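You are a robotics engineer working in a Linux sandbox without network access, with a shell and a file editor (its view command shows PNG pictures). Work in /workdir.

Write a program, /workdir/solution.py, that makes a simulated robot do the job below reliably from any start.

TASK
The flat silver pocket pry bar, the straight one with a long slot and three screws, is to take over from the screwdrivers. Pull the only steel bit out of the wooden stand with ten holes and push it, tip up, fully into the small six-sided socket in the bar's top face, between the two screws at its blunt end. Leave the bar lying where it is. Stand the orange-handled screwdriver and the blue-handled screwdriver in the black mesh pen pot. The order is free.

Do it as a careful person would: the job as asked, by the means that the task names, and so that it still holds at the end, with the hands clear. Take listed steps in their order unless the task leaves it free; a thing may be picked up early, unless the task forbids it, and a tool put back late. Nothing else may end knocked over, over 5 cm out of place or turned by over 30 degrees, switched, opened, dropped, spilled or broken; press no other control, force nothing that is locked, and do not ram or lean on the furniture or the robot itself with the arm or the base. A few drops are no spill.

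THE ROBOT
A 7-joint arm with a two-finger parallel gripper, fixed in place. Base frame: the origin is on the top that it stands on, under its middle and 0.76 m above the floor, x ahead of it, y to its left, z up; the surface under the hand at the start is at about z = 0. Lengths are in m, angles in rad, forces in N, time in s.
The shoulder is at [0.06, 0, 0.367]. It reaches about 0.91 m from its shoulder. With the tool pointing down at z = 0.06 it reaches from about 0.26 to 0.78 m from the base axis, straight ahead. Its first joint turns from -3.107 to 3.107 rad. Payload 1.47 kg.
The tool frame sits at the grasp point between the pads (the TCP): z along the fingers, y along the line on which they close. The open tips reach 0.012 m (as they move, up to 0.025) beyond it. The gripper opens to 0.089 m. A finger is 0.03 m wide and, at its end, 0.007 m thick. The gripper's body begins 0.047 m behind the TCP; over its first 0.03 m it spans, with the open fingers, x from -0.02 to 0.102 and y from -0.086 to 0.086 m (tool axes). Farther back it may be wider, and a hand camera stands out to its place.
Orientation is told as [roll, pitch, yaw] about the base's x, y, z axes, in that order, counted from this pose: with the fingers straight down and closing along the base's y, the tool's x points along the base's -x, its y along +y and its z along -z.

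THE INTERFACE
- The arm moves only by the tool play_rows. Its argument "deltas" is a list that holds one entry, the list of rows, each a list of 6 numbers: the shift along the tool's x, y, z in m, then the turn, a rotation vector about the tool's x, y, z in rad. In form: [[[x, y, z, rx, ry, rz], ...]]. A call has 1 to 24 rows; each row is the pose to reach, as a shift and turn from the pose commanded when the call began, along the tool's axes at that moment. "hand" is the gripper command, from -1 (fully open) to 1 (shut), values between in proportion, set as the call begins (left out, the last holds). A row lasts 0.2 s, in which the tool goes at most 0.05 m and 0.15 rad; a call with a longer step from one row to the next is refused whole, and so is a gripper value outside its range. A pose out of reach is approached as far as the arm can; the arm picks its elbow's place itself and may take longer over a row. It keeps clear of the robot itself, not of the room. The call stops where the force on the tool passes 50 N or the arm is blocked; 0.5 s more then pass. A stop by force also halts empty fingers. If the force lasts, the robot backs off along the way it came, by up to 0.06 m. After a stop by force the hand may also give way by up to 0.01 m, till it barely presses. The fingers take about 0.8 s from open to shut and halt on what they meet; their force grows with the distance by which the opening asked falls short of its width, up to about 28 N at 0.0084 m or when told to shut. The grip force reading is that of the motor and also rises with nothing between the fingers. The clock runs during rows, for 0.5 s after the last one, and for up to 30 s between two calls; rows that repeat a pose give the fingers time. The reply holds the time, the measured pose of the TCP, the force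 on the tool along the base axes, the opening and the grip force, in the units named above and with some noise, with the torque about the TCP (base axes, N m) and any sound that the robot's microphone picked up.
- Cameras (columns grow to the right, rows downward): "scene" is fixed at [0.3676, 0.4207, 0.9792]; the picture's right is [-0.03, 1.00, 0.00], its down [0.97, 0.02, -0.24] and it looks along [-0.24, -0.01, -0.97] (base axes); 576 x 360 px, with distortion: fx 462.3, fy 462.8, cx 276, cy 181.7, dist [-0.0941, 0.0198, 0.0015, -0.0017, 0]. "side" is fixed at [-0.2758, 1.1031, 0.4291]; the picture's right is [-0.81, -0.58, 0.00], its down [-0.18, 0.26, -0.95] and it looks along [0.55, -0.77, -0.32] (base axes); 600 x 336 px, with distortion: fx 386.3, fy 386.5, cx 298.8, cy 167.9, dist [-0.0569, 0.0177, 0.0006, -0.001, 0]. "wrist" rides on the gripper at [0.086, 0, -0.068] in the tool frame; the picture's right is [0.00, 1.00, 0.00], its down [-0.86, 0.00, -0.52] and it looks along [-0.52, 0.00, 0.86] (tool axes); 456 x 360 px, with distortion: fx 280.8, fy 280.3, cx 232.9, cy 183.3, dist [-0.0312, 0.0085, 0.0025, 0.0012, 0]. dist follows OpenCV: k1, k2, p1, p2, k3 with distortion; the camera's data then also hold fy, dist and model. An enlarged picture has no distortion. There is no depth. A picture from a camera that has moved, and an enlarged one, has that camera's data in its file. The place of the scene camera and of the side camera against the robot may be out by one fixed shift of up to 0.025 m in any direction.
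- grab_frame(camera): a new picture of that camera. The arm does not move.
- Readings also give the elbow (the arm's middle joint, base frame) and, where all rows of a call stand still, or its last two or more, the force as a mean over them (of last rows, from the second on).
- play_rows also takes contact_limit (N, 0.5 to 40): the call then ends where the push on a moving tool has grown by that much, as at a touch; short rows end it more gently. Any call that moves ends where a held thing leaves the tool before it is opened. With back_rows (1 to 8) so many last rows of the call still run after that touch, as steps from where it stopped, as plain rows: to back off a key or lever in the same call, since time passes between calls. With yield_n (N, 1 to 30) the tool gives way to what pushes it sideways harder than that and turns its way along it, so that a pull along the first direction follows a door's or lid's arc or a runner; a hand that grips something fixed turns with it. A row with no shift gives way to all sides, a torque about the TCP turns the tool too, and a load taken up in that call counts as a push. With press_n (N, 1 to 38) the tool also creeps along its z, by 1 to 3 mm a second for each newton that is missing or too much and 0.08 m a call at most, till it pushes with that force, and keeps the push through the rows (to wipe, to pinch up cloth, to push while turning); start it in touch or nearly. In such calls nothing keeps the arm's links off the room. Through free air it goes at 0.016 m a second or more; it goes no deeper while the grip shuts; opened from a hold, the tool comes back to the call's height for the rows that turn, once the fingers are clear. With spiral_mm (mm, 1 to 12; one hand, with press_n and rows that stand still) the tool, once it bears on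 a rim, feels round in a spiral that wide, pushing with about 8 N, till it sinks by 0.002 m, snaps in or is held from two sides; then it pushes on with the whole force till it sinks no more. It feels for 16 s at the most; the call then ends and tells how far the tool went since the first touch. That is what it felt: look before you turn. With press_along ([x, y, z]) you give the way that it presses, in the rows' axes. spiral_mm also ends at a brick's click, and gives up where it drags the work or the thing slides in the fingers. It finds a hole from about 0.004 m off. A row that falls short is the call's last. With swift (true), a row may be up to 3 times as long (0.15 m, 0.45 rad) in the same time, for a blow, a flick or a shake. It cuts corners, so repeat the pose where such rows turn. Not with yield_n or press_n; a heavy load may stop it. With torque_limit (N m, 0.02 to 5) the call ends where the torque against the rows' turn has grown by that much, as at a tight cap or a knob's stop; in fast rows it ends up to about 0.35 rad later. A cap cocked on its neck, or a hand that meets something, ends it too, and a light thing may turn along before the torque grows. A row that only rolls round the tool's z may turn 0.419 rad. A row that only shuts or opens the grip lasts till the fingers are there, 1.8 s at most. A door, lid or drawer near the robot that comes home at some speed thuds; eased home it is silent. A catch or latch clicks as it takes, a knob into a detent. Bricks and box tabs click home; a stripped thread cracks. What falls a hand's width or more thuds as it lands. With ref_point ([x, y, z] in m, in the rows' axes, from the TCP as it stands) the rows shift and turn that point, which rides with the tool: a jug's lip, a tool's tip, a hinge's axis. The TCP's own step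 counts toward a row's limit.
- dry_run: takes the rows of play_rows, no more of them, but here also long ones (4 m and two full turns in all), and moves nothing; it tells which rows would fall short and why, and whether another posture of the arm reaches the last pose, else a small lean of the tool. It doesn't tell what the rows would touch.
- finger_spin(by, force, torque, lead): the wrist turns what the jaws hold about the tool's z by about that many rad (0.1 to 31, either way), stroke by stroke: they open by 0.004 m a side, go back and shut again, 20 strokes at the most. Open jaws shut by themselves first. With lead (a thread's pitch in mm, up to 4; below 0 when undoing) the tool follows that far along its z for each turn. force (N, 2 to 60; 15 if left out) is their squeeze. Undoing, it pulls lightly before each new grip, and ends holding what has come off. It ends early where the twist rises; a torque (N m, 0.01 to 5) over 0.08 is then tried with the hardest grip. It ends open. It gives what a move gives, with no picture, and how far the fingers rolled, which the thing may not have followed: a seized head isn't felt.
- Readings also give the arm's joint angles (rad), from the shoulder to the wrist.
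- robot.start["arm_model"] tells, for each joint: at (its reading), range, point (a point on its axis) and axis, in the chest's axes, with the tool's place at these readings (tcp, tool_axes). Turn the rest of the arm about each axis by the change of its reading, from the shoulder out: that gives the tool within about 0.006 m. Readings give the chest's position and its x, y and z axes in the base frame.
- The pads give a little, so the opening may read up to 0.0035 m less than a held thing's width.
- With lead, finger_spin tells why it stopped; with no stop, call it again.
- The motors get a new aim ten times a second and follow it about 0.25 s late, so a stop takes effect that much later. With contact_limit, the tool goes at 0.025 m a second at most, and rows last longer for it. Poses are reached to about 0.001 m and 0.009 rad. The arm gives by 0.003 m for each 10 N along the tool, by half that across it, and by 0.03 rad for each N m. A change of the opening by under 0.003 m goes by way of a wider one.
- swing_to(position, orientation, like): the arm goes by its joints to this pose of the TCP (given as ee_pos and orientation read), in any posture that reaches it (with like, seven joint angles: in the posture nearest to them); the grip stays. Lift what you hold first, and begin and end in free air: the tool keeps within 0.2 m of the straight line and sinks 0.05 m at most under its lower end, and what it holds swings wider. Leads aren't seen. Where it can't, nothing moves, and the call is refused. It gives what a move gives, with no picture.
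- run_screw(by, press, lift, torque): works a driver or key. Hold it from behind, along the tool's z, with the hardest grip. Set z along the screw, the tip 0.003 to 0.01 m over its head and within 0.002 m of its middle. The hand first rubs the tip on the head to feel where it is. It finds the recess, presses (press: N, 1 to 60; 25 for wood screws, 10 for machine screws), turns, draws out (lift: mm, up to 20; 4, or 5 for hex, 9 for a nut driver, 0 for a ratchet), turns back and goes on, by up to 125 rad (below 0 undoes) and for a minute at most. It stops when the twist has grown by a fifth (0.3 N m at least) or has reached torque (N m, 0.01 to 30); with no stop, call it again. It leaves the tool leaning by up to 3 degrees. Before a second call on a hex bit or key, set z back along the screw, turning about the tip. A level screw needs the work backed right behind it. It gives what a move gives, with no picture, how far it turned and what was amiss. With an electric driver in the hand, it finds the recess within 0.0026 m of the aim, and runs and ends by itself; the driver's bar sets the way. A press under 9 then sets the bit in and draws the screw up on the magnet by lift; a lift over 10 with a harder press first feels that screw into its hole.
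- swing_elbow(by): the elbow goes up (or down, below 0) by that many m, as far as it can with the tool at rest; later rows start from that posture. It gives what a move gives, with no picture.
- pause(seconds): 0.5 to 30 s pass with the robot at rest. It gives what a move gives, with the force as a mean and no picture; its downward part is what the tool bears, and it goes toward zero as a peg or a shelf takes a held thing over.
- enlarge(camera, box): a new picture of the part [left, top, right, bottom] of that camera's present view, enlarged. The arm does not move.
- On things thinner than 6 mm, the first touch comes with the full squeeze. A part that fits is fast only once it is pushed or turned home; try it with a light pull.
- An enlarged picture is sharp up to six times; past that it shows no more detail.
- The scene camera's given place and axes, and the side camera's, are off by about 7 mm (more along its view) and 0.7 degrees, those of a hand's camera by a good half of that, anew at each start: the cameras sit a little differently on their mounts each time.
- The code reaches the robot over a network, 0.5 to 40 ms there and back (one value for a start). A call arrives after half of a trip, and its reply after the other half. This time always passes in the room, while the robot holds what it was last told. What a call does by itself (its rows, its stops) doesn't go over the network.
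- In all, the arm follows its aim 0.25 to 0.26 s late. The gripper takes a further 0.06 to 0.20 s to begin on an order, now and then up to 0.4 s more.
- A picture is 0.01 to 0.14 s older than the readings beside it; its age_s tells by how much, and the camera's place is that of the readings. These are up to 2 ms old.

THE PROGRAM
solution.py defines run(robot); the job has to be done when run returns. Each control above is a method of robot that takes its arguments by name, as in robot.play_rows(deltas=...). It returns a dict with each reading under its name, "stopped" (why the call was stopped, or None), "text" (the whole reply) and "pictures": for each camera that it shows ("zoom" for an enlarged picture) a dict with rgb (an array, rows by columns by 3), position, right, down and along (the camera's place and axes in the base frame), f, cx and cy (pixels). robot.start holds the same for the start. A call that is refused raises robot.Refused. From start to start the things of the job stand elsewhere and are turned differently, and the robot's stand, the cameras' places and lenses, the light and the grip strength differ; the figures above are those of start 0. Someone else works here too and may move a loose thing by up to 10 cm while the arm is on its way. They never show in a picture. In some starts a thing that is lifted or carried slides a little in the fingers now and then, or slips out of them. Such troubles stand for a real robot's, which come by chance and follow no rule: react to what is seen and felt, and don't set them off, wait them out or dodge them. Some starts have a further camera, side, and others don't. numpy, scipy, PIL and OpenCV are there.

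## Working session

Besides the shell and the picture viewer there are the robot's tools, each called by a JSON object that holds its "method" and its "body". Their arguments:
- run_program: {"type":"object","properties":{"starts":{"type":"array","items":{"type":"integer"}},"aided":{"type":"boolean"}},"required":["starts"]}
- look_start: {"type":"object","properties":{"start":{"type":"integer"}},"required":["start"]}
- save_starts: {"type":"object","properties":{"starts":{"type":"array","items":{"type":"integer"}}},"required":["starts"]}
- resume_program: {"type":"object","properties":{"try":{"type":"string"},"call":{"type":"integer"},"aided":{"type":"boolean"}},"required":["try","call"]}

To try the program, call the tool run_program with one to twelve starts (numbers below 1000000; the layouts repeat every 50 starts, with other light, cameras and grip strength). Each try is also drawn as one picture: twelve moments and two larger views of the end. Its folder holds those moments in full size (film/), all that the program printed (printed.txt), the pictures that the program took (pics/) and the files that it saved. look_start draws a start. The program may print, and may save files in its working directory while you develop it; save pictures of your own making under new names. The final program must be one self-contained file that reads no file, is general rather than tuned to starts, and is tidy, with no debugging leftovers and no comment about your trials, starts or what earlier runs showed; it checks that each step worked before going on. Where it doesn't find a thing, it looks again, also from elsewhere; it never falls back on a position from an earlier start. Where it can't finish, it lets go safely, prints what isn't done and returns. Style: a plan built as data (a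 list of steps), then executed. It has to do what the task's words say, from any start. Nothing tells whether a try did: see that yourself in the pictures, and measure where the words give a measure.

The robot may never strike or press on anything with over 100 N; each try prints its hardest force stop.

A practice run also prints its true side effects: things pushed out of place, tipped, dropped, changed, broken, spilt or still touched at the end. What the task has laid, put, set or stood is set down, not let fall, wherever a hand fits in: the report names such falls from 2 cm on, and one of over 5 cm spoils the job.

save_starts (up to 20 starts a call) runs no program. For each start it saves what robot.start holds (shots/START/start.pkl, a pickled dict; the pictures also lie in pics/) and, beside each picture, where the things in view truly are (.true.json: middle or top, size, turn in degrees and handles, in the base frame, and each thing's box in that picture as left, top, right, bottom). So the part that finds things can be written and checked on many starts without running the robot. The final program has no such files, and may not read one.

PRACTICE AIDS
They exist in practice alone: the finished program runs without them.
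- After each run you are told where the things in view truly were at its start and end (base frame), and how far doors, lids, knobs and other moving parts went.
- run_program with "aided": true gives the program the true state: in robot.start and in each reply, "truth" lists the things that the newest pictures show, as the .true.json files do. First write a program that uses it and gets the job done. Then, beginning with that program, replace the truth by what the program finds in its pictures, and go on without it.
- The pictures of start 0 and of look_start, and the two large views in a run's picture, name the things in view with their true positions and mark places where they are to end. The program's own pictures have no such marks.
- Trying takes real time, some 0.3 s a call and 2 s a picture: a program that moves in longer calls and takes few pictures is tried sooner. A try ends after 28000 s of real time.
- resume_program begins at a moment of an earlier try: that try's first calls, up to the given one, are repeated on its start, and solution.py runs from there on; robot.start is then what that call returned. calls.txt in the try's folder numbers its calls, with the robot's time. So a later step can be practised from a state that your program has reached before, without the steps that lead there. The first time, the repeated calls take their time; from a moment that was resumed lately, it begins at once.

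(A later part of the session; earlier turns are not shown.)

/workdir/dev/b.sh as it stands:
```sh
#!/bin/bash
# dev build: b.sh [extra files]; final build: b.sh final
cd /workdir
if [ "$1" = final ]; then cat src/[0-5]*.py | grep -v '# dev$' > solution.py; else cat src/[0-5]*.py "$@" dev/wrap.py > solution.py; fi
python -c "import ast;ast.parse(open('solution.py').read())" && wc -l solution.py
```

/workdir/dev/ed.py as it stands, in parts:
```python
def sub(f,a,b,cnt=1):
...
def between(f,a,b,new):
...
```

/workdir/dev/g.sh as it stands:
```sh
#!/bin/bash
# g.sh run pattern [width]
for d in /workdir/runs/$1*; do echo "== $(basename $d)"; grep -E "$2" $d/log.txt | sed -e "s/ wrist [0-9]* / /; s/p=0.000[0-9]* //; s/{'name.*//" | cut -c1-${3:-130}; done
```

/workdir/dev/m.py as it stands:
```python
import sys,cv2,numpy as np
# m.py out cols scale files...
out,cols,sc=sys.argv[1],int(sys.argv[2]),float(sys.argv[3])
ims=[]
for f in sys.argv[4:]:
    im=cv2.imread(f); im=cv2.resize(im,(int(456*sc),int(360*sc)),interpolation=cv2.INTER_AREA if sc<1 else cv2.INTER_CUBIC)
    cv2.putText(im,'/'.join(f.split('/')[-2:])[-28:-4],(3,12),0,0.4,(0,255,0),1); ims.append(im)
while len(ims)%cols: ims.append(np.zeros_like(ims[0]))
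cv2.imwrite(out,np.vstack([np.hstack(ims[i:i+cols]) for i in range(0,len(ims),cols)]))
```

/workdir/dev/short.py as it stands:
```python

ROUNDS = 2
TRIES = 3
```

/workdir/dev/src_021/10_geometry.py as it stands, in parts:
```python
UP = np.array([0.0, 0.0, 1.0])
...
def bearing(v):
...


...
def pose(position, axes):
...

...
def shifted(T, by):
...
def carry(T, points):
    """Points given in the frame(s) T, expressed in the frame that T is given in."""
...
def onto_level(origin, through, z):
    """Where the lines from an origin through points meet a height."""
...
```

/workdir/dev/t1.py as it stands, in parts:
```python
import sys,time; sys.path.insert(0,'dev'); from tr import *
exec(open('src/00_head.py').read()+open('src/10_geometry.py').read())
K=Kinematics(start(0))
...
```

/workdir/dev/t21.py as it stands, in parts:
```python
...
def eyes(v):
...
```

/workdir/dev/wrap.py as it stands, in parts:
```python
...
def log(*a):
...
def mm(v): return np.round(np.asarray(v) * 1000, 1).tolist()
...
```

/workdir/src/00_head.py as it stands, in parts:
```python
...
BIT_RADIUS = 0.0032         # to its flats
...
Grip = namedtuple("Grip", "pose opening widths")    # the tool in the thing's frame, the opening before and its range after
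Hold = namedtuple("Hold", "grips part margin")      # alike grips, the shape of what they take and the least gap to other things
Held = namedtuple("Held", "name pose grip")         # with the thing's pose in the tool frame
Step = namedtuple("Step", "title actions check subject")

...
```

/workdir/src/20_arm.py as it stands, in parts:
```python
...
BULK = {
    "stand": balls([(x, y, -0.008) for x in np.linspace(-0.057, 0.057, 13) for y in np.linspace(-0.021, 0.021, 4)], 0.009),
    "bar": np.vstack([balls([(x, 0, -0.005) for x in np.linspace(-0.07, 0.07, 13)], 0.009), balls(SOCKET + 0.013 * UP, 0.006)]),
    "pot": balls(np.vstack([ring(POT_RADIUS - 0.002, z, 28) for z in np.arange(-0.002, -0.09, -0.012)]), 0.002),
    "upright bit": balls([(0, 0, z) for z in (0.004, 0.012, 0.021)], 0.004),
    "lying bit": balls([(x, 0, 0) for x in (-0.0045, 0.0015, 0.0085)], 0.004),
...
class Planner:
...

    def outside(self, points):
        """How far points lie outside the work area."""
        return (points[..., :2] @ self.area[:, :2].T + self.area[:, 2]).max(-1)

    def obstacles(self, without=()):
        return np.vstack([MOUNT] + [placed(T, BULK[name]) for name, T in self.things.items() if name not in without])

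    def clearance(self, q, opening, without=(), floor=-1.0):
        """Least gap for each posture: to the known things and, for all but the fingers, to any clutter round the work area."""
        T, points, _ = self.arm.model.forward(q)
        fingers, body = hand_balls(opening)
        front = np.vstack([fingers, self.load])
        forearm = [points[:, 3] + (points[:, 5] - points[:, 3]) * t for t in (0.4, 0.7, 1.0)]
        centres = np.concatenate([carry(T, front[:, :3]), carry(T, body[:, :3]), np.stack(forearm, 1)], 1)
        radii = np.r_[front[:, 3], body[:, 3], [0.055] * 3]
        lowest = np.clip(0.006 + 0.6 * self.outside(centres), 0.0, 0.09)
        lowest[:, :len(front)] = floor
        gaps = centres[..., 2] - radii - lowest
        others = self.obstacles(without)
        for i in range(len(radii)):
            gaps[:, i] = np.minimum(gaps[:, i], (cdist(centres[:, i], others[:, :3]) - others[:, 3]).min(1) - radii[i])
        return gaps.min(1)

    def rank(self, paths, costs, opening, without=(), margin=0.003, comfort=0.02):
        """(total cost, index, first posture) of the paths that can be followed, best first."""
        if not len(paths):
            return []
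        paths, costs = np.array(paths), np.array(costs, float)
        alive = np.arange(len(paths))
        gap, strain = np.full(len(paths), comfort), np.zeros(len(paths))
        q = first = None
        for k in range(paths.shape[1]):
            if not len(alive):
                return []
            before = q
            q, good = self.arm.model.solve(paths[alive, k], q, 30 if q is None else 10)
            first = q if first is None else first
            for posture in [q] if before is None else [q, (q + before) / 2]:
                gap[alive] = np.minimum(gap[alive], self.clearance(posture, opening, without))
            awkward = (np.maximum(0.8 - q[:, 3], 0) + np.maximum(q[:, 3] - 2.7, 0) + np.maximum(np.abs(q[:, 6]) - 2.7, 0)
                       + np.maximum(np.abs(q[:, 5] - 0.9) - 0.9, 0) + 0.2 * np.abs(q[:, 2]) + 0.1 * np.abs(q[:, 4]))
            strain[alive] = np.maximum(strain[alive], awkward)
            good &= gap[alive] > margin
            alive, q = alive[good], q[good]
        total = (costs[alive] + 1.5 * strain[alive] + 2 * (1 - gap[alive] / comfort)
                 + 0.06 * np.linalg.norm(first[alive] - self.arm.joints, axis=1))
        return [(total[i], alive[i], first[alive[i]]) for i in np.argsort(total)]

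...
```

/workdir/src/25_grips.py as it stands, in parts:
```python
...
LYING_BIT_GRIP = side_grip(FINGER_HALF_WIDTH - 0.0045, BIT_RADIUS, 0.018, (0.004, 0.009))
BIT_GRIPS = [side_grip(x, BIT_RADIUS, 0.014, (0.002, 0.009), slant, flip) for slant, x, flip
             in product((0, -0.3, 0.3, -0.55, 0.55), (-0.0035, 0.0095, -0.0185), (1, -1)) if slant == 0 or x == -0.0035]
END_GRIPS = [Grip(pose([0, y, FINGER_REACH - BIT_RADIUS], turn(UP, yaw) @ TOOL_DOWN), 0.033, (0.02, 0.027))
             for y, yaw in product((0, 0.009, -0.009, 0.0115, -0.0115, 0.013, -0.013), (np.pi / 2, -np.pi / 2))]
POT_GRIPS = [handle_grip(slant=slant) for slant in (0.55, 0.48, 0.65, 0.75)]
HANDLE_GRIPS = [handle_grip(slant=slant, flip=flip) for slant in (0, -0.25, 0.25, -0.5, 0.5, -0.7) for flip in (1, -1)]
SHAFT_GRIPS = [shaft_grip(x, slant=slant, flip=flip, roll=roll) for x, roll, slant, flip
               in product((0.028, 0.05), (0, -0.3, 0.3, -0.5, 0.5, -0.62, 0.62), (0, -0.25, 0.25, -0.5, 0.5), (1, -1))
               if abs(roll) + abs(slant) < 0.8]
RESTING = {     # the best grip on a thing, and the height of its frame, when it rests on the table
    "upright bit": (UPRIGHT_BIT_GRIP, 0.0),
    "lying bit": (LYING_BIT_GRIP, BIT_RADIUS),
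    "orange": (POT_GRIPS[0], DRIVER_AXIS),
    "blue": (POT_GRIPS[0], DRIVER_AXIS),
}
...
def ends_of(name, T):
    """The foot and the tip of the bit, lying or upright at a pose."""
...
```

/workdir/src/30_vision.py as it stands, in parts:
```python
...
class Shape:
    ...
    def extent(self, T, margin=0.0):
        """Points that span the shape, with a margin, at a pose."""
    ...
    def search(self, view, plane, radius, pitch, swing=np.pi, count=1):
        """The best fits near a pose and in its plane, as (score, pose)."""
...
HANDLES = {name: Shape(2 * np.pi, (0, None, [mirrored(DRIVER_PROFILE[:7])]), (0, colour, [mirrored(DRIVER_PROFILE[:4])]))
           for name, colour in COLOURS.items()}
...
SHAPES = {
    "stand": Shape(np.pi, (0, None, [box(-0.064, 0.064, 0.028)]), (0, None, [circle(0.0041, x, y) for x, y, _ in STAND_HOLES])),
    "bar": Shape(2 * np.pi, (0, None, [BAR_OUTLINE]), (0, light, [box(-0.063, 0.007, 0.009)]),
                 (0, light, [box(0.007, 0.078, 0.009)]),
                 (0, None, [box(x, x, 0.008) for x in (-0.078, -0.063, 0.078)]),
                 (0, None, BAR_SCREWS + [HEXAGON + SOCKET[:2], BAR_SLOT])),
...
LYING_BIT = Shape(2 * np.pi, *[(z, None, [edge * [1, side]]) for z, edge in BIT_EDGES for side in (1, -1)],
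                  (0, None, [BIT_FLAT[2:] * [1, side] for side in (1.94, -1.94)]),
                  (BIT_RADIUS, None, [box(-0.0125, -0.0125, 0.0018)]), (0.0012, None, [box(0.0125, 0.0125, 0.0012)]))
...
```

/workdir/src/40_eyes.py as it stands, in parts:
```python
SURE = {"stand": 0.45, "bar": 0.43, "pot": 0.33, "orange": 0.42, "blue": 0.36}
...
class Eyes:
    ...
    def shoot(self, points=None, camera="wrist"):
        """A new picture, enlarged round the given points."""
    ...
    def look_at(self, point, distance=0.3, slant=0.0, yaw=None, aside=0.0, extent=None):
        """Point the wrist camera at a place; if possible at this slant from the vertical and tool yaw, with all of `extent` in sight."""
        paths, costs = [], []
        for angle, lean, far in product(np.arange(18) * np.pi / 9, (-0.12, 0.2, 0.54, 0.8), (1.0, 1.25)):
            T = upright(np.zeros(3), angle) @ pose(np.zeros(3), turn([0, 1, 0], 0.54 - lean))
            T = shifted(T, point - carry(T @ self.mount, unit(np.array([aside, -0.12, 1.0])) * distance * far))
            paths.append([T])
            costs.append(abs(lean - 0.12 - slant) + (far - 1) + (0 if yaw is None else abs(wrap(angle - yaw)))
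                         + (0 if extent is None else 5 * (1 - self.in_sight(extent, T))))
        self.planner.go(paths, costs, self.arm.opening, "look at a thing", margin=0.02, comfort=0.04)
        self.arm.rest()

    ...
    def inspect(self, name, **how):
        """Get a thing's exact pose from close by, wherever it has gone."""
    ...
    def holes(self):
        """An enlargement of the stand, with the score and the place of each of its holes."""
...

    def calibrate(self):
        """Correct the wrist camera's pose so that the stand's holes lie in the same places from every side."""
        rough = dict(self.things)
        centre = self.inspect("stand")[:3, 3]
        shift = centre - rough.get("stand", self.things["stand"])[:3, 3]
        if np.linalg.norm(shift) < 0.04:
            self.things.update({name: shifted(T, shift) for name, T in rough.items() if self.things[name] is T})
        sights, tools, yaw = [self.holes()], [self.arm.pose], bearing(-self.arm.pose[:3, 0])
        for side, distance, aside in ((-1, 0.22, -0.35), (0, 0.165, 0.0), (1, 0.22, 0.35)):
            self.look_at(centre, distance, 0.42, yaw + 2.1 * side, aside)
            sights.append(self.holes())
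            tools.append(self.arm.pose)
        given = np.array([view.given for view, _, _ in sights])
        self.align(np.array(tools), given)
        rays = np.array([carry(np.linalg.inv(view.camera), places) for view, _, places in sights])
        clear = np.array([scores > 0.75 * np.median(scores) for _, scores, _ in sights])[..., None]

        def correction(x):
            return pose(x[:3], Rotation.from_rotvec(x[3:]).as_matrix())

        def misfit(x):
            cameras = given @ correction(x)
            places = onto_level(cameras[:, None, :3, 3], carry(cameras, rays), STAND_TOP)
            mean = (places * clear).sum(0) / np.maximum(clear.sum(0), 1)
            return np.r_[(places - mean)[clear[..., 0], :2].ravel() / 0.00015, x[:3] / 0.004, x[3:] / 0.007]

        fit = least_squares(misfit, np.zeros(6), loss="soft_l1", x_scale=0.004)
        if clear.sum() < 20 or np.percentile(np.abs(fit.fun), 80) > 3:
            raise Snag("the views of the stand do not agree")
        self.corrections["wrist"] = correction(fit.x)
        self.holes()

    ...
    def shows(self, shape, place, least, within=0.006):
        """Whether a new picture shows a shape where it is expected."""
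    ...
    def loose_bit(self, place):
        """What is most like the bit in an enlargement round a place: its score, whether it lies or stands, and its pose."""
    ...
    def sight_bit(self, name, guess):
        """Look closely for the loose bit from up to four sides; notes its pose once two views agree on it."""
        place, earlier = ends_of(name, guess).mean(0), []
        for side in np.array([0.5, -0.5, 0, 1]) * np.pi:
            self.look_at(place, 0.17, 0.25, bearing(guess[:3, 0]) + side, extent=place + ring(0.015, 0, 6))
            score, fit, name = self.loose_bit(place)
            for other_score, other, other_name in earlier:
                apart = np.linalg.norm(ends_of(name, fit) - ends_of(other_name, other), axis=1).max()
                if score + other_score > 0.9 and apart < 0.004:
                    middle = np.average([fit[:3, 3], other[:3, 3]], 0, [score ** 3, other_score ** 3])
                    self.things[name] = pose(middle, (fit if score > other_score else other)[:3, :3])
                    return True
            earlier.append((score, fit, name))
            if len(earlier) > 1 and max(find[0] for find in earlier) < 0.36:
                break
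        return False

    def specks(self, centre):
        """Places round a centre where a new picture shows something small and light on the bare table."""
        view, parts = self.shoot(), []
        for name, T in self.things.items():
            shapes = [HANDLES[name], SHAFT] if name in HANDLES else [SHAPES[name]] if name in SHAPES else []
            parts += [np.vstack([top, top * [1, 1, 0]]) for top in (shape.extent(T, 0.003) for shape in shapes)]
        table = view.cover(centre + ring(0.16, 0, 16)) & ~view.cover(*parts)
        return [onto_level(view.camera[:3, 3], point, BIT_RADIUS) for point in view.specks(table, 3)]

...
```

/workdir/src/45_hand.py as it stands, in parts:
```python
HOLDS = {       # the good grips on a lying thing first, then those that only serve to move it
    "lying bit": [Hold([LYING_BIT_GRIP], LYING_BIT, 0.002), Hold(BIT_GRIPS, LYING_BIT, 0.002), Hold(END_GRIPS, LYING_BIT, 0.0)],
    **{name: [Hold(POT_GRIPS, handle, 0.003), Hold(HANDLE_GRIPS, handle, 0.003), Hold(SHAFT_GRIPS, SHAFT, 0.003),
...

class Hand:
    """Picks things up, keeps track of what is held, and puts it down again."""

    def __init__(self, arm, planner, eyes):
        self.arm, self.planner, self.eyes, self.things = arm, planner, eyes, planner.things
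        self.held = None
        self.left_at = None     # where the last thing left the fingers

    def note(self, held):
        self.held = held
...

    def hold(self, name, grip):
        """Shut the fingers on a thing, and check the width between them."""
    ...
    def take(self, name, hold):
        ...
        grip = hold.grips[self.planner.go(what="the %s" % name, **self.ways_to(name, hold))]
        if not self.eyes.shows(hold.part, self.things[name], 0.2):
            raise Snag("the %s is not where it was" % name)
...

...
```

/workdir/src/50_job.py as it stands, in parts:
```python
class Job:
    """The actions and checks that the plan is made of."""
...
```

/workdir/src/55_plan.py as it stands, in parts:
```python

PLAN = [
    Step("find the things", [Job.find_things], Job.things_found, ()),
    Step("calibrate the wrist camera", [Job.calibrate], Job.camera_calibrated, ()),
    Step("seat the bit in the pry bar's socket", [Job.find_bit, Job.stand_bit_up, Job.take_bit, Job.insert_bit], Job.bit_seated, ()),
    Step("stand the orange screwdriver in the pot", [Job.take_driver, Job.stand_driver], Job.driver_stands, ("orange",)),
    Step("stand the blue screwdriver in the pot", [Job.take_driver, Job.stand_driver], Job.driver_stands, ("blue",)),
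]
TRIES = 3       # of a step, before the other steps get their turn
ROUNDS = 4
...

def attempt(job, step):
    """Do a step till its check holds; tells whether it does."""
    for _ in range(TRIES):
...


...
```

```bash
cd /workdir && grep -B7 "SNAG the orange is not\|SNAG a swing" runs/033_start5/log.txt | cut -c1-170 | sed 's/p=0.00[0-9]* //' ; grep -B8 -m2 "SNAG no clear way to the lying" runs/033_start20/log.txt | cut -c1-170 | sed 's/p=0.00[0-9]* //'
```

```text
 212s #32    pause {} t=161.9 [393.0, 394.1, 81.8] w=41.4 F [0.14, -0.05, -0.3] 
 214s #33 S Horange wrist 33 r=0.006 | 0.72 [391.1, 299.5, 11.5] -90.9
 215s #33    play_rows {'contact_limit': 4.0} t=165.2 [392.5, 362.3, 30.0] w=41.4 F [-0.2, 0.9, -0.5] 
 216s #33    play_rows {'hand': 1.0} t=166.7 [392.9, 363.0, 31.0] w=26.0 F [0.19, -0.15, 0.02] 
 217s #33    play_rows {} t=167.9 [392.8, 362.9, 30.9] w=26.0 F [-0.27, -0.21, 0.3] 
 218s #33    play_rows {} t=170.2 [392.9, 362.7, 75.6] w=26.0 F [0.5, 0.1, -1.4] 
 221s #33    swing_to {} t=173.2 [315.4, 528.7, 180.8] w=0.1 F [0.4, 0.6, 2.7] the held thing left the tool; the commanded pose is now the measured one
 221s #33 SNAG a swing was stopped: the held thing left the tool; the commanded pose is now the measured one
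--
 234s #37 S orange wrist 37 r=0.04 | 0.68 [312.5, 389.6, 11.5] -35.9 err [-0.5, 0.6]
 236s #38 S orange wrist 38 r=0.018 | 0.60 [312.7, 389.5, 11.5] -35.5 err [-0.3, 0.5]
 237s #38    play_rows {'hand': 0.6629213483146068} t=189.1 [300.1, 349.7, 187.7] w=14.6 F [0.04, 0.16, 0.29] 
 238s #38    swing_to {} t=190.9 [358.1, 390.6, 134.2] w=14.6 F [0.8, 0.1, -0.2] 
 239s #38    swing_to {} t=192.6 [394.0, 380.6, 84.1] w=14.6 F [0.4, 0.3, -0.5] 
 240s #38    pause {} t=193.6 [393.8, 380.5, 84.2] w=14.6 F [0.03, 0.06, -0.34] 
 241s #39 S SHAFT wrist 39 r=0.006 | 0.32 [303.5, 389.3, 11.5] -37.8
 241s #39 SNAG the orange is not where it was
--
 252s #42 S orange wrist 42 r=0.04 | 0.72 [312.9, 388.9, 11.5] -35.8 err [-0.1, -0.1]
 255s #43 S orange wrist 43 r=0.018 | 0.60 [312.9, 389.1, 11.5] -35.6 err [-0.1, 0.1]
 256s #43    play_rows {'hand': 0.6629213483146068} t=208.3 [294.5, 357.8, 188.3] w=14.9 F [0.03, -0.08, 0.04] 
 257s #43    swing_to {} t=210.1 [358.6, 392.0, 134.1] w=14.9 F [0.5, 0.2, -0.1] 
 258s #43    swing_to {} t=211.7 [394.0, 379.2, 83.7] w=14.9 F [0.0, -0.9, -0.4] 
 258s #43    pause {} t=212.8 [393.5, 380.3, 84.1] w=14.9 F [0.14, -0.13, -0.19] 
 260s #44 S SHAFT wrist 44 r=0.006 | 0.33 [304.3, 389.1, 11.5] -38.1
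 260s #44 SNAG the orange is not where it was
 698s #130 S LYING_BIT wrist 130 r=0.018 | 0.46 [744.6, 604.9, 3.2] 21.0 err [314.6, 190.9] | 0.33 [749.8, 596.1, 3.2] 33.9 err [319.8, 182.1]
 699s #130 S LYING_BIT wrist 130 r=0.003 | 0.46 [744.6, 604.9, 3.2] 22.1 err [314.6, 190.9]
 699s #130 S LYING_BIT wrist 130 r=0.003 | 0.27 [745.0, 605.1, 3.2] -162.1 err [315.0, 191.1]
 699s #130 S STAR wrist 130 r=0.0015 | 0.12 [739.6, 597.8, 25.0] 38.4
 699s #130 S STAR wrist 130 r=0.0015 | 0.09 [735.7, 603.1, 25.0] 52.5
 699s #130 S STAR wrist 130 r=0.0015 | 0.09 [734.0, 599.4, 25.0] -2.6
 699s #130 RES loose 0.46 lying bit [744.6, 604.9, 3.2] 22 true [0.43, 0.414, 0.003] 95.0 [-0.002, 0.008]
 700s #130    play_rows {'hand': 0.5955056179775281} t=527.0 [689.0, 556.5, 103.5] w=17.7 F [-0.11, -0.2, -0.06] 
 700s #130 SNAG no clear way to the lying bit
--
2316s #486 S LYING_BIT wrist 486 r=0.018 | 0.49 [744.5, 604.7, 3.2] 22.1 err [314.5, 190.7] | 0.33 [749.9, 595.7, 3.2] 34.4 err [319.9, 181.7]
2316s #486 S LYING_BIT wrist 486 r=0.003 | 0.47 [744.5, 604.6, 3.2] 22.6 err [314.5, 190.6]
2317s #486 S LYING_BIT wrist 486 r=0.003 | 0.29 [744.9, 604.9, 3.2] -161.6 err [314.9, 190.9]
2317s #486 S STAR wrist 486 r=0.0015 | 0.09 [739.6, 596.7, 25.0] 5.3
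2317s #486 S STAR wrist 486 r=0.0015 | 0.10 [739.6, 596.7, 25.0] 2.8
2317s #486 S STAR wrist 486 r=0.0015 | 0.11 [737.4, 601.1, 25.0] 48.9
2317s #486 RES loose 0.47 lying bit [744.5, 604.6, 3.2] 23 true [0.43, 0.414, 0.003] 95.0 [-0.002, 0.008]
2318s #486    play_rows {'hand': 0.5955056179775281} t=2108.7 [687.8, 557.3, 103.7] w=17.4 F [-0.24, -0.07, -0.11] 
2318s #486 SNAG no clear way to the lying bit
```

```bash
cd /workdir && grep -E "speck|RES loose|SNAG" runs/033_start20/log.txt | sed -n 4,26p | cut -c1-120; cd runs/033_start20; grep -m3 speck log.txt; python ../../dev/m.py ../../dev/v.png 4 0.8 v129.png v130.png $(grep speck log.txt | awk '{print $2}' | uniq | head -6 | tr -d '#' | xargs printf 'v%03d.png ')
```

```text
 233s #47 SNAG a swing was stopped: the held thing left the tool; the commanded pose is now the measured one
 265s #58 speck 5.36 (316, 239)
 265s #58 speck 2.59 (85, 151)
 265s #58 speck 2.57 (62, 136)
 270s #59 RES loose 0.58 lying bit [429.0, 423.3, 3.2] 94 true [0.43, 0.414, 0.003] 95.0 [-0.002, 0.008]
 275s #60 RES loose 0.38 lying bit [659.3, 449.6, 3.2] 11 true [0.43, 0.414, 0.003] 95.0 [-0.002, 0.008]
 280s #61 RES loose 0.41 lying bit [683.5, 446.8, 3.2] 10 true [0.43, 0.414, 0.003] 95.0 [-0.002, 0.008]
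 287s #62 RES loose 0.53 lying bit [424.3, 419.1, 3.2] 94 true [0.43, 0.414, 0.003] 95.0 [-0.002, 0.008]
 297s #63 RES loose 0.56 lying bit [431.5, 410.4, 3.2] 93 true [0.43, 0.414, 0.003] 95.0 [-0.002, 0.008]
 307s #64 RES loose 0.53 lying bit [432.7, 421.2, 3.2] 95 true [0.43, 0.414, 0.003] 95.0 [-0.002, 0.008]
 318s #65 RES loose 0.40 lying bit [427.1, 408.8, 3.2] 92 true [0.43, 0.414, 0.003] 95.0 [-0.002, 0.008]
 328s #66 RES loose 0.35 lying bit [675.9, 449.0, 3.2] 14 true [0.43, 0.414, 0.003] 95.0 [-0.002, 0.008]
 339s #67 RES loose 0.28 upright bit [690.4, 454.8, 12.5] 42 true [0.43, 0.414, 0.003] 95.0 [-0.002, 0.008]
 344s #68 speck 6.60 (363, 128)
 344s #68 speck 5.06 (142, 214)
 344s #68 speck 2.14 (118, 225)
 348s #69 RES loose 0.53 lying bit [433.2, 419.9, 3.2] 94 true [0.43, 0.414, 0.003] 95.0 [-0.002, 0.008]
 355s #70 RES loose 0.28 lying bit [648.3, 384.9, 3.2] -4 true [0.43, 0.414, 0.003] 95.0 [-0.002, 0.008]
 361s #71 RES loose 0.29 lying bit [669.1, 374.0, 3.2] 7 true [0.43, 0.414, 0.003] 95.0 [-0.002, 0.008]
 367s #72 RES loose 0.53 lying bit [424.0, 419.2, 3.2] 94 true [0.43, 0.414, 0.003] 95.0 [-0.002, 0.008]
 376s #73 RES loose 0.57 lying bit [431.5, 410.5, 3.2] 93 true [0.43, 0.414, 0.003] 95.0 [-0.002, 0.008]
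 385s #74 RES loose 0.53 lying bit [432.8, 421.2, 3.2] 95 true [0.43, 0.414, 0.003] 95.0 [-0.002, 0.008]
 392s #75 RES loose 0.43 lying bit [427.6, 407.4, 3.2] 92 true [0.43, 0.414, 0.003] 95.0 [-0.002, 0.008]
 265s #58 speck 5.36 (316, 239)
 265s #58 speck 2.59 (85, 151)
 265s #58 speck 2.57 (62, 136)
```

View /workdir/dev/v.png

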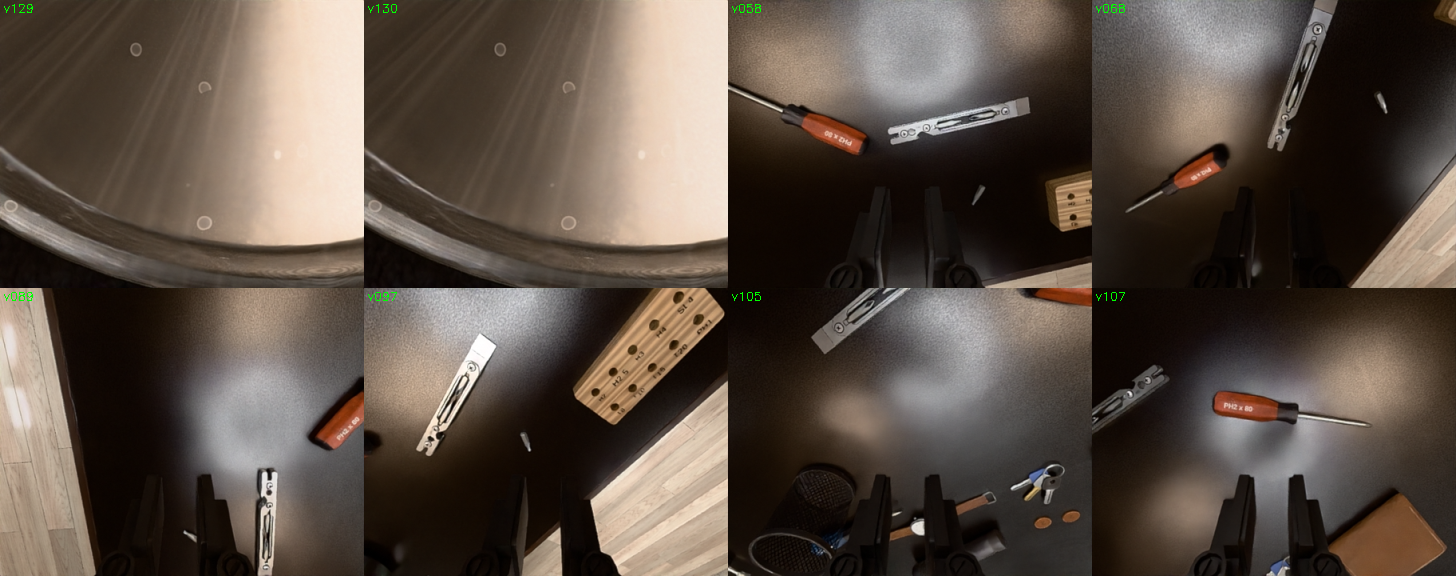

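```bash
cd /workdir && python - <<'EOF'
import sys; sys.path.insert(0,'dev')
from ed import *
# planner
between('src/20_arm.py','    def outside(','    def obstacles(','''    def outside(self, points):
        """How far points lie outside the work area, which also takes in the table right round the loose things."""
        flat = points[..., :2]
        loose = [carry(T, BULK[name][:, :3]) for name, T in self.things.items() if name in RESTING]
        away = cdist(flat.reshape(-1, 2), np.vstack(loose)[:, :2]).min(1).reshape(flat.shape[:-1]) if loose else np.inf
        return np.minimum((flat @ self.area[:, :2].T + self.area[:, 2]).max(-1), away - 0.03)

''')
sub('src/20_arm.py','''to the known things and, for all but the fingers, to any clutter round the work area."""''','''to the known things and to any clutter round the work area.

        Where a `floor` is given, the fingers and their load may come down to it instead.
        """''')
sub('src/20_arm.py','''        lowest[:, :len(front)] = floor
''','''        if floor is not None:
            lowest[:, :len(front)] = floor
''')
sub('src/20_arm.py','margin=0.003, comfort=0.02):','margin=0.003, comfort=0.02, floor=-1.0):')
sub('src/20_arm.py','self.clearance(posture, opening, without))','self.clearance(posture, opening, without, floor))')
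sub('src/40_eyes.py','(1.0, 1.25)):','(1.0, 1.25, 1.5)):')
sub('src/40_eyes.py','margin=0.02, comfort=0.04)','margin=0.02, comfort=0.04, floor=None)')
# calibration
between('src/40_eyes.py','''    def calibrate(self):''','''        given = np.array(''','''    def gauge(self):
        """Correct the wrist camera's place along its line of sight, by the size at which it shows the stand."""
        shape, guess = SHAPES["stand"], self.things["stand"]
        self.look_at(guess[:3, 3], extent=shape.extent(guess, 0.02))
        _, guess = shape.search(self.shoot(), guess, 0.12, 0.002, 0.1)[0]
        view, best = self.shoot(shape.extent(guess, 0.022)), SURE["stand"]
        for ahead in np.arange(-6, 7) * 0.004:
            correction = pose(ahead * UP, np.eye(3))
            view.camera = view.given @ correction
            score, _ = shape.search(view, guess, 0.01, 0.0012, 0.04)[0]
            if score > best:
                best, self.corrections["wrist"] = score, correction
        log('RES gauge %.2f' % best, mm(self.corrections['wrist'][:3, 3]))  # dev

    def calibrate(self):
        """Correct the wrist camera's pose so that the stand's holes lie in the same places from every side."""
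        rough = dict(self.things)
        self.gauge()
        centre = self.inspect("stand")[:3, 3]
        shift = centre - rough["stand"][:3, 3]
        if np.linalg.norm(shift) < 0.04:
            self.things.update({name: shifted(T, shift) for name, T in rough.items() if self.things[name] is T})
        sights, tools, yaw = [self.holes()], [self.arm.pose], bearing(-self.arm.pose[:3, 0])
        for side, distance, aside in ((-1, 0.22, -0.35), (0, 0.165, 0.0), (1, 0.22, 0.35), (0.5, 0.22, 0.0), (-0.5, 0.22, 0.0)):
            with suppress(Snag):
                if len(sights) < 4:
                    self.look_at(centre, distance, 0.42, yaw + 2.1 * side, aside)
                    sights.append(self.holes())
                    tools.append(self.arm.pose)
''')
sub('src/40_eyes.py','x[:3] / 0.004, x[3:] / 0.007]','(x - start) / [0.004, 0.004, 0.004, 0.007, 0.007, 0.007]]')
sub('src/40_eyes.py','''        fit = least_squares(misfit, np.zeros(6), loss="soft_l1", x_scale=0.004)
        if clear.sum() < 20 or''','''        start = np.r_[self.corrections["wrist"][:3, 3], 0, 0, 0]
        fit = least_squares(misfit, start, loss="soft_l1", x_scale=0.004)
        log('RES calibration', mm(fit.x), len(sights), clear.sum(), np.percentile(np.abs(fit.fun), 80).round(1))  # dev
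        if clear.sum() < 24 or''')
# two different viewpoints
between('src/40_eyes.py','''            score, fit, name = self.loose_bit(place)''','''            if len(earlier) > 1''','''            (score, fit, name), eye = self.loose_bit(place), carry(self.arm.pose, self.mount[:3, 3])
            for other_score, other, other_name, other_eye in earlier:
                apart = np.linalg.norm(ends_of(name, fit) - ends_of(other_name, other), axis=1).max()
                if score + other_score > 0.9 and apart < 0.004 and np.linalg.norm(eye - other_eye) > 0.025:
                    middle = np.average([fit[:3, 3], other[:3, 3]], 0, [score ** 3, other_score ** 3])
                    self.things[name] = pose(middle, (fit if score > other_score else other)[:3, :3])
                    return True
            earlier.append((score, fit, name, eye))
''')
sub('src/40_eyes.py','''        return [onto_level(view.camera[:3, 3], point, BIT_RADIUS) for point in view.specks(table, 3)]''',
'''        places = [onto_level(view.camera[:3, 3], point, BIT_RADIUS) for point in view.specks(table, 3)]
        return [place for place in places if self.planner.outside(place) < 0.18]''')
# holds
sub('src/00_head.py','''Hold = namedtuple("Hold", "grips part margin")      # alike grips, the shape of what they take and the least gap to other things''','''Hold = namedtuple("Hold", "grips margin part", defaults=[None])     # alike grips, their least gap to other things, what they take''')
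between('src/45_hand.py','''    "lying bit": [Hold''','''}


class Hand''','''    "lying bit": [Hold([LYING_BIT_GRIP], 0.002, LYING_BIT), Hold(BIT_GRIPS, 0.002), Hold(END_GRIPS, 0.0)],
    **{name: [Hold(POT_GRIPS, 0.003, handle), Hold(HANDLE_GRIPS, 0.003), Hold(SHAFT_GRIPS, 0.003), Hold(SHAFT_GRIPS, 0.0)]
       for name, handle in HANDLES.items()},
''')
sub('src/45_hand.py','if not self.eyes.shows(hold.part,','if hold.part and not self.eyes.shows(hold.part,')
# plan
sub('src/00_head.py','"title actions check subject")','"title actions check subject needed", defaults=[(), False])     # needed: by the steps after it')
between('src/55_plan.py','PLAN = [','TRIES =','''PLAN = [
    Step("find the things", [Job.find_things], Job.things_found, needed=True),
    Step("calibrate the wrist camera", [Job.calibrate], Job.camera_calibrated, needed=True),
    Step("seat the bit in the pry bar's socket", [Job.find_bit, Job.stand_bit_up, Job.take_bit, Job.insert_bit], Job.bit_seated),
    Step("stand the orange screwdriver in the pot", [Job.take_driver, Job.stand_driver], Job.driver_stands, ("orange",)),
    Step("stand the blue screwdriver in the pot", [Job.take_driver, Job.stand_driver], Job.driver_stands, ("blue",)),
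]
''')
sub('src/55_plan.py','''            attempt(job, step)
''','''            if not attempt(job, step) and step.needed:
                break
''')
EOF
dev/g.sh 033 'RES (pull|floor|seated)|in pot' 110 | grep -v "^== 033_start\(20\|33\)" | cut -c7-70 | awk '{printf "%s | ", $0} /art/{print ""}' | sed 's/RES //g; s/#[0-9]* //g' | cut -c1-900
```

```text
_start21 | 
pull 0.90 [0.1, -0.1, 1.8] | seated 0.83 [-0.1, -0.0, -0.0] [0.003, 0.028] | floor [-0.3, -0.6, 1.8] elev 49 | in pot orange [0.73 0.45] [282.4, 263.2, 83.4] [ 0.41  0.16  | floor [0.1, 0.1, 1.2] elev 41 | in pot blue [0.7  0.69] [286.5, 276.6, 77.0] [ 0.1  -0.56 -0 | seated 0.76 [-0.1, -0.1, 0.0] [0.003, 0.028] | in pot orange [0.66 0.47] [284.1, 261.9, 83.4] [ 0.37  0.23  | in pot blue [0.64 0.66] [277.7, 283.4, 83.4] [-0.07 -0.43 -0 | _start22 | 
pull 1.81 [-0.1, -0.4, 2.3] | seated 0.80 [-0.2, -0.0, 0.0] [0.003, 0.028] | floor [0.8, -0.1, -1.4] elev 49 | in pot orange [0.51 0.57] [182.6, 262.0, 83.4] [ 0.22  0.38  | floor [0.1, 0.5, 0.1] elev 41 | in pot blue [0.5  0.63] [203.6, 272.3, 77.0] [-0.37  0.42 -0 | seated 0.71 [-0.2, 0.0, -0.0] [0.003, 0.028] | in pot orange [0.43 0.63] [177.0, 265.5, 83.4] [ 0.16  0.41  | in pot blue [0.5  0.57] [192.2, 269.2, 77.0] [-0.53  0.19 -0 | _start23 | 
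pull 1.37 [-0.2, -0.2, 2.4] | seated 0.74 [-0.2, 0.0, 0.0] [0.003, 0.028] | floor [0.3, 0.1, -0.2] elev 49 | in pot orange [0.66 0.58] [419.7, 371.1, 83.4] [-0.37  0.23  | floor [0.6, 0.2, 0.2] elev 49 | in pot blue [0.69 0.43] [412.1, 393.3, 83.4] [-0.14 -0.41 -0 | seated 0.78 [-0.1, 0.1, 0.0] [0.003, 0.028] | in pot orange [0.59 0.67] [423.4, 380.7, 77.0] [-0.11  0.55  | in pot blue [0.58 0.64] [415.8, 385.9, 77.0] [-0.   -0.56 -0 | _start24 | 
pull 2.06 [0.7, -0.1, 2.2] | seated 0.75 [-0.0, -0.0, 0.0] [0.003, 0.028] | floor [0.7, 0.2, -1.9] elev 49 | in pot orange [0.62 0.63] [274.8, 626.4, 83.4] [ 0.23 -0.37  | floor [1.4, 0.1, 0.2] elev 48 | in pot blue [0.64 0.63] [298.2, 628.4, 83.4] [-0.43 -0.08 -0 | seated 0.76 [-0.0, -0.0, -0.0] [0.003, 0.028] | in pot orange [0.65 0.51] [275.6, 627.6, 83.4] [ 0.29 -0.33  | in pot blue [0.69 0.5 ] [297.8, 625.4, 83.4] [-0.43 -0.08 -0 | _start30 | 
pull 1.42 [0.0, 0.7, 2.1] | seated 0.70 [-0.1, -0.0, 0.0] [0.003, 0.028] | floor [0.8, 0.2, 0.1] elev 49 | in pot orange [0.66 0.52] [254.0, 337.7, 83.4] [-0.27  0.34  | floor [0.5, 0.9, 1.9] elev 49 | in pot blue [0.57 0.68] [242.4, 346.6, 83.4] [ 0.38 -0.21 -0 | seated 0.69 [-0.1, -0.0, -0.0] [0.003, 0.028] | in pot orange [0.54 0.58] [250.8, 338.0, 83.4] [-0.21  0.38  | in pot blue [0.55 0.67] [250.0, 350.6, 77.0] [ 0.56 -0.1  -0 | _start34 | 
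pull 2.07 [-0.4, 0.2, 2.4] | seated 0.60 [-0.9, 0.1, -0.0] [0.003, 0.028] | floor [0.4, -0.3, -2.6] elev 49 | in pot blue [0.65 0.62] [309.1, -596.5, 83.4] [-0.38  0.21  | seated 0.59 [-0.9, 0.2, -0.0] [0.003, 0.028] | in pot blue [0.62 0.5 ] [309.3, -601.1, 83.4] [-0.43  0.08  | floor [2.3, -0.8, -2.6] elev 49 | in pot orange [0.53 0.6 ] [299.0, -606.9, 77.0] [ 0.53  0.2 | seated 0.75 [-0.1, 0.0, -0.0] [0.003, 0.028] | in pot orange [0.66 0.58] [294.4, -607.7, 83.4] [ 0.37  0.2 | in pot blue [0.48 0.58] [308.7, -603.6, 83.4] [-0.41 -0.14  | _start5 | 
pull 1.43 [0.5, 0.2, 2.7] | seated 0.79 [-0.1, -0.0, -0.0] [0.003, 0.028] | floor [-0.9, -0.3, 0.7] elev 49 | in pot blue [0.67 0.56] [197.1, 653.7, 83.4] [ 0.33 -0.28 -0 | seated 0.79 [-0.1, -0.0, -0.0] [0.003, 0.028] | in pot blue [0.67 0.56] [197.5, 653.0, 83.4] [ 0.33 -0.28 -0 | floor [-0.5, 0.7, -3.2] elev 55 | in pot orange [0.67 0.54] [215.6, 639.0, 83.4] [-0.43 -0.07  | seated 0.77 [-0.1, -0.0, -0.0] [0.003, 0.028] | in pot orange [0.67 0.53] [215.8, 638.9, 83.4] [-0.43 -0.07  | in pot blue [0.67 0.55] [197.4, 653.4, 83.4] [ 0.33 -0.28 -0 | _start6 | 
pull 0.95 [0.0, 0.6, 2.2] | seated 0.78 [-0.2, 0.1, 0.0] [0.003, 0.028] | floor [-0.8, -0.2, -1.1] elev 49 | in pot orange [0.57 0.49] [362.3, 39.6, 83.4] [ 0.41  0.16 - | floor [-0.4, 1.0, 0.6] elev 41 | in pot blue [0.63 0.57] [367.0, 53.9, 77.0] [ 0.1  -0.56 -0. | seated 0.71 [-0.2, -0.0, 0.0] [0.003, 0.028] | in pot orange [0.62 0.56] [369.5, 42.4, 77.0] [ 0.53  0.21 - | in pot blue [0.61 0.57] [367.0, 55.1, 77.0] [ 0.1  -0.56 -0. | 
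```

```bash
cd /workdir && dev/b.sh dev/short.py
```

```text
1531 solution.py
```

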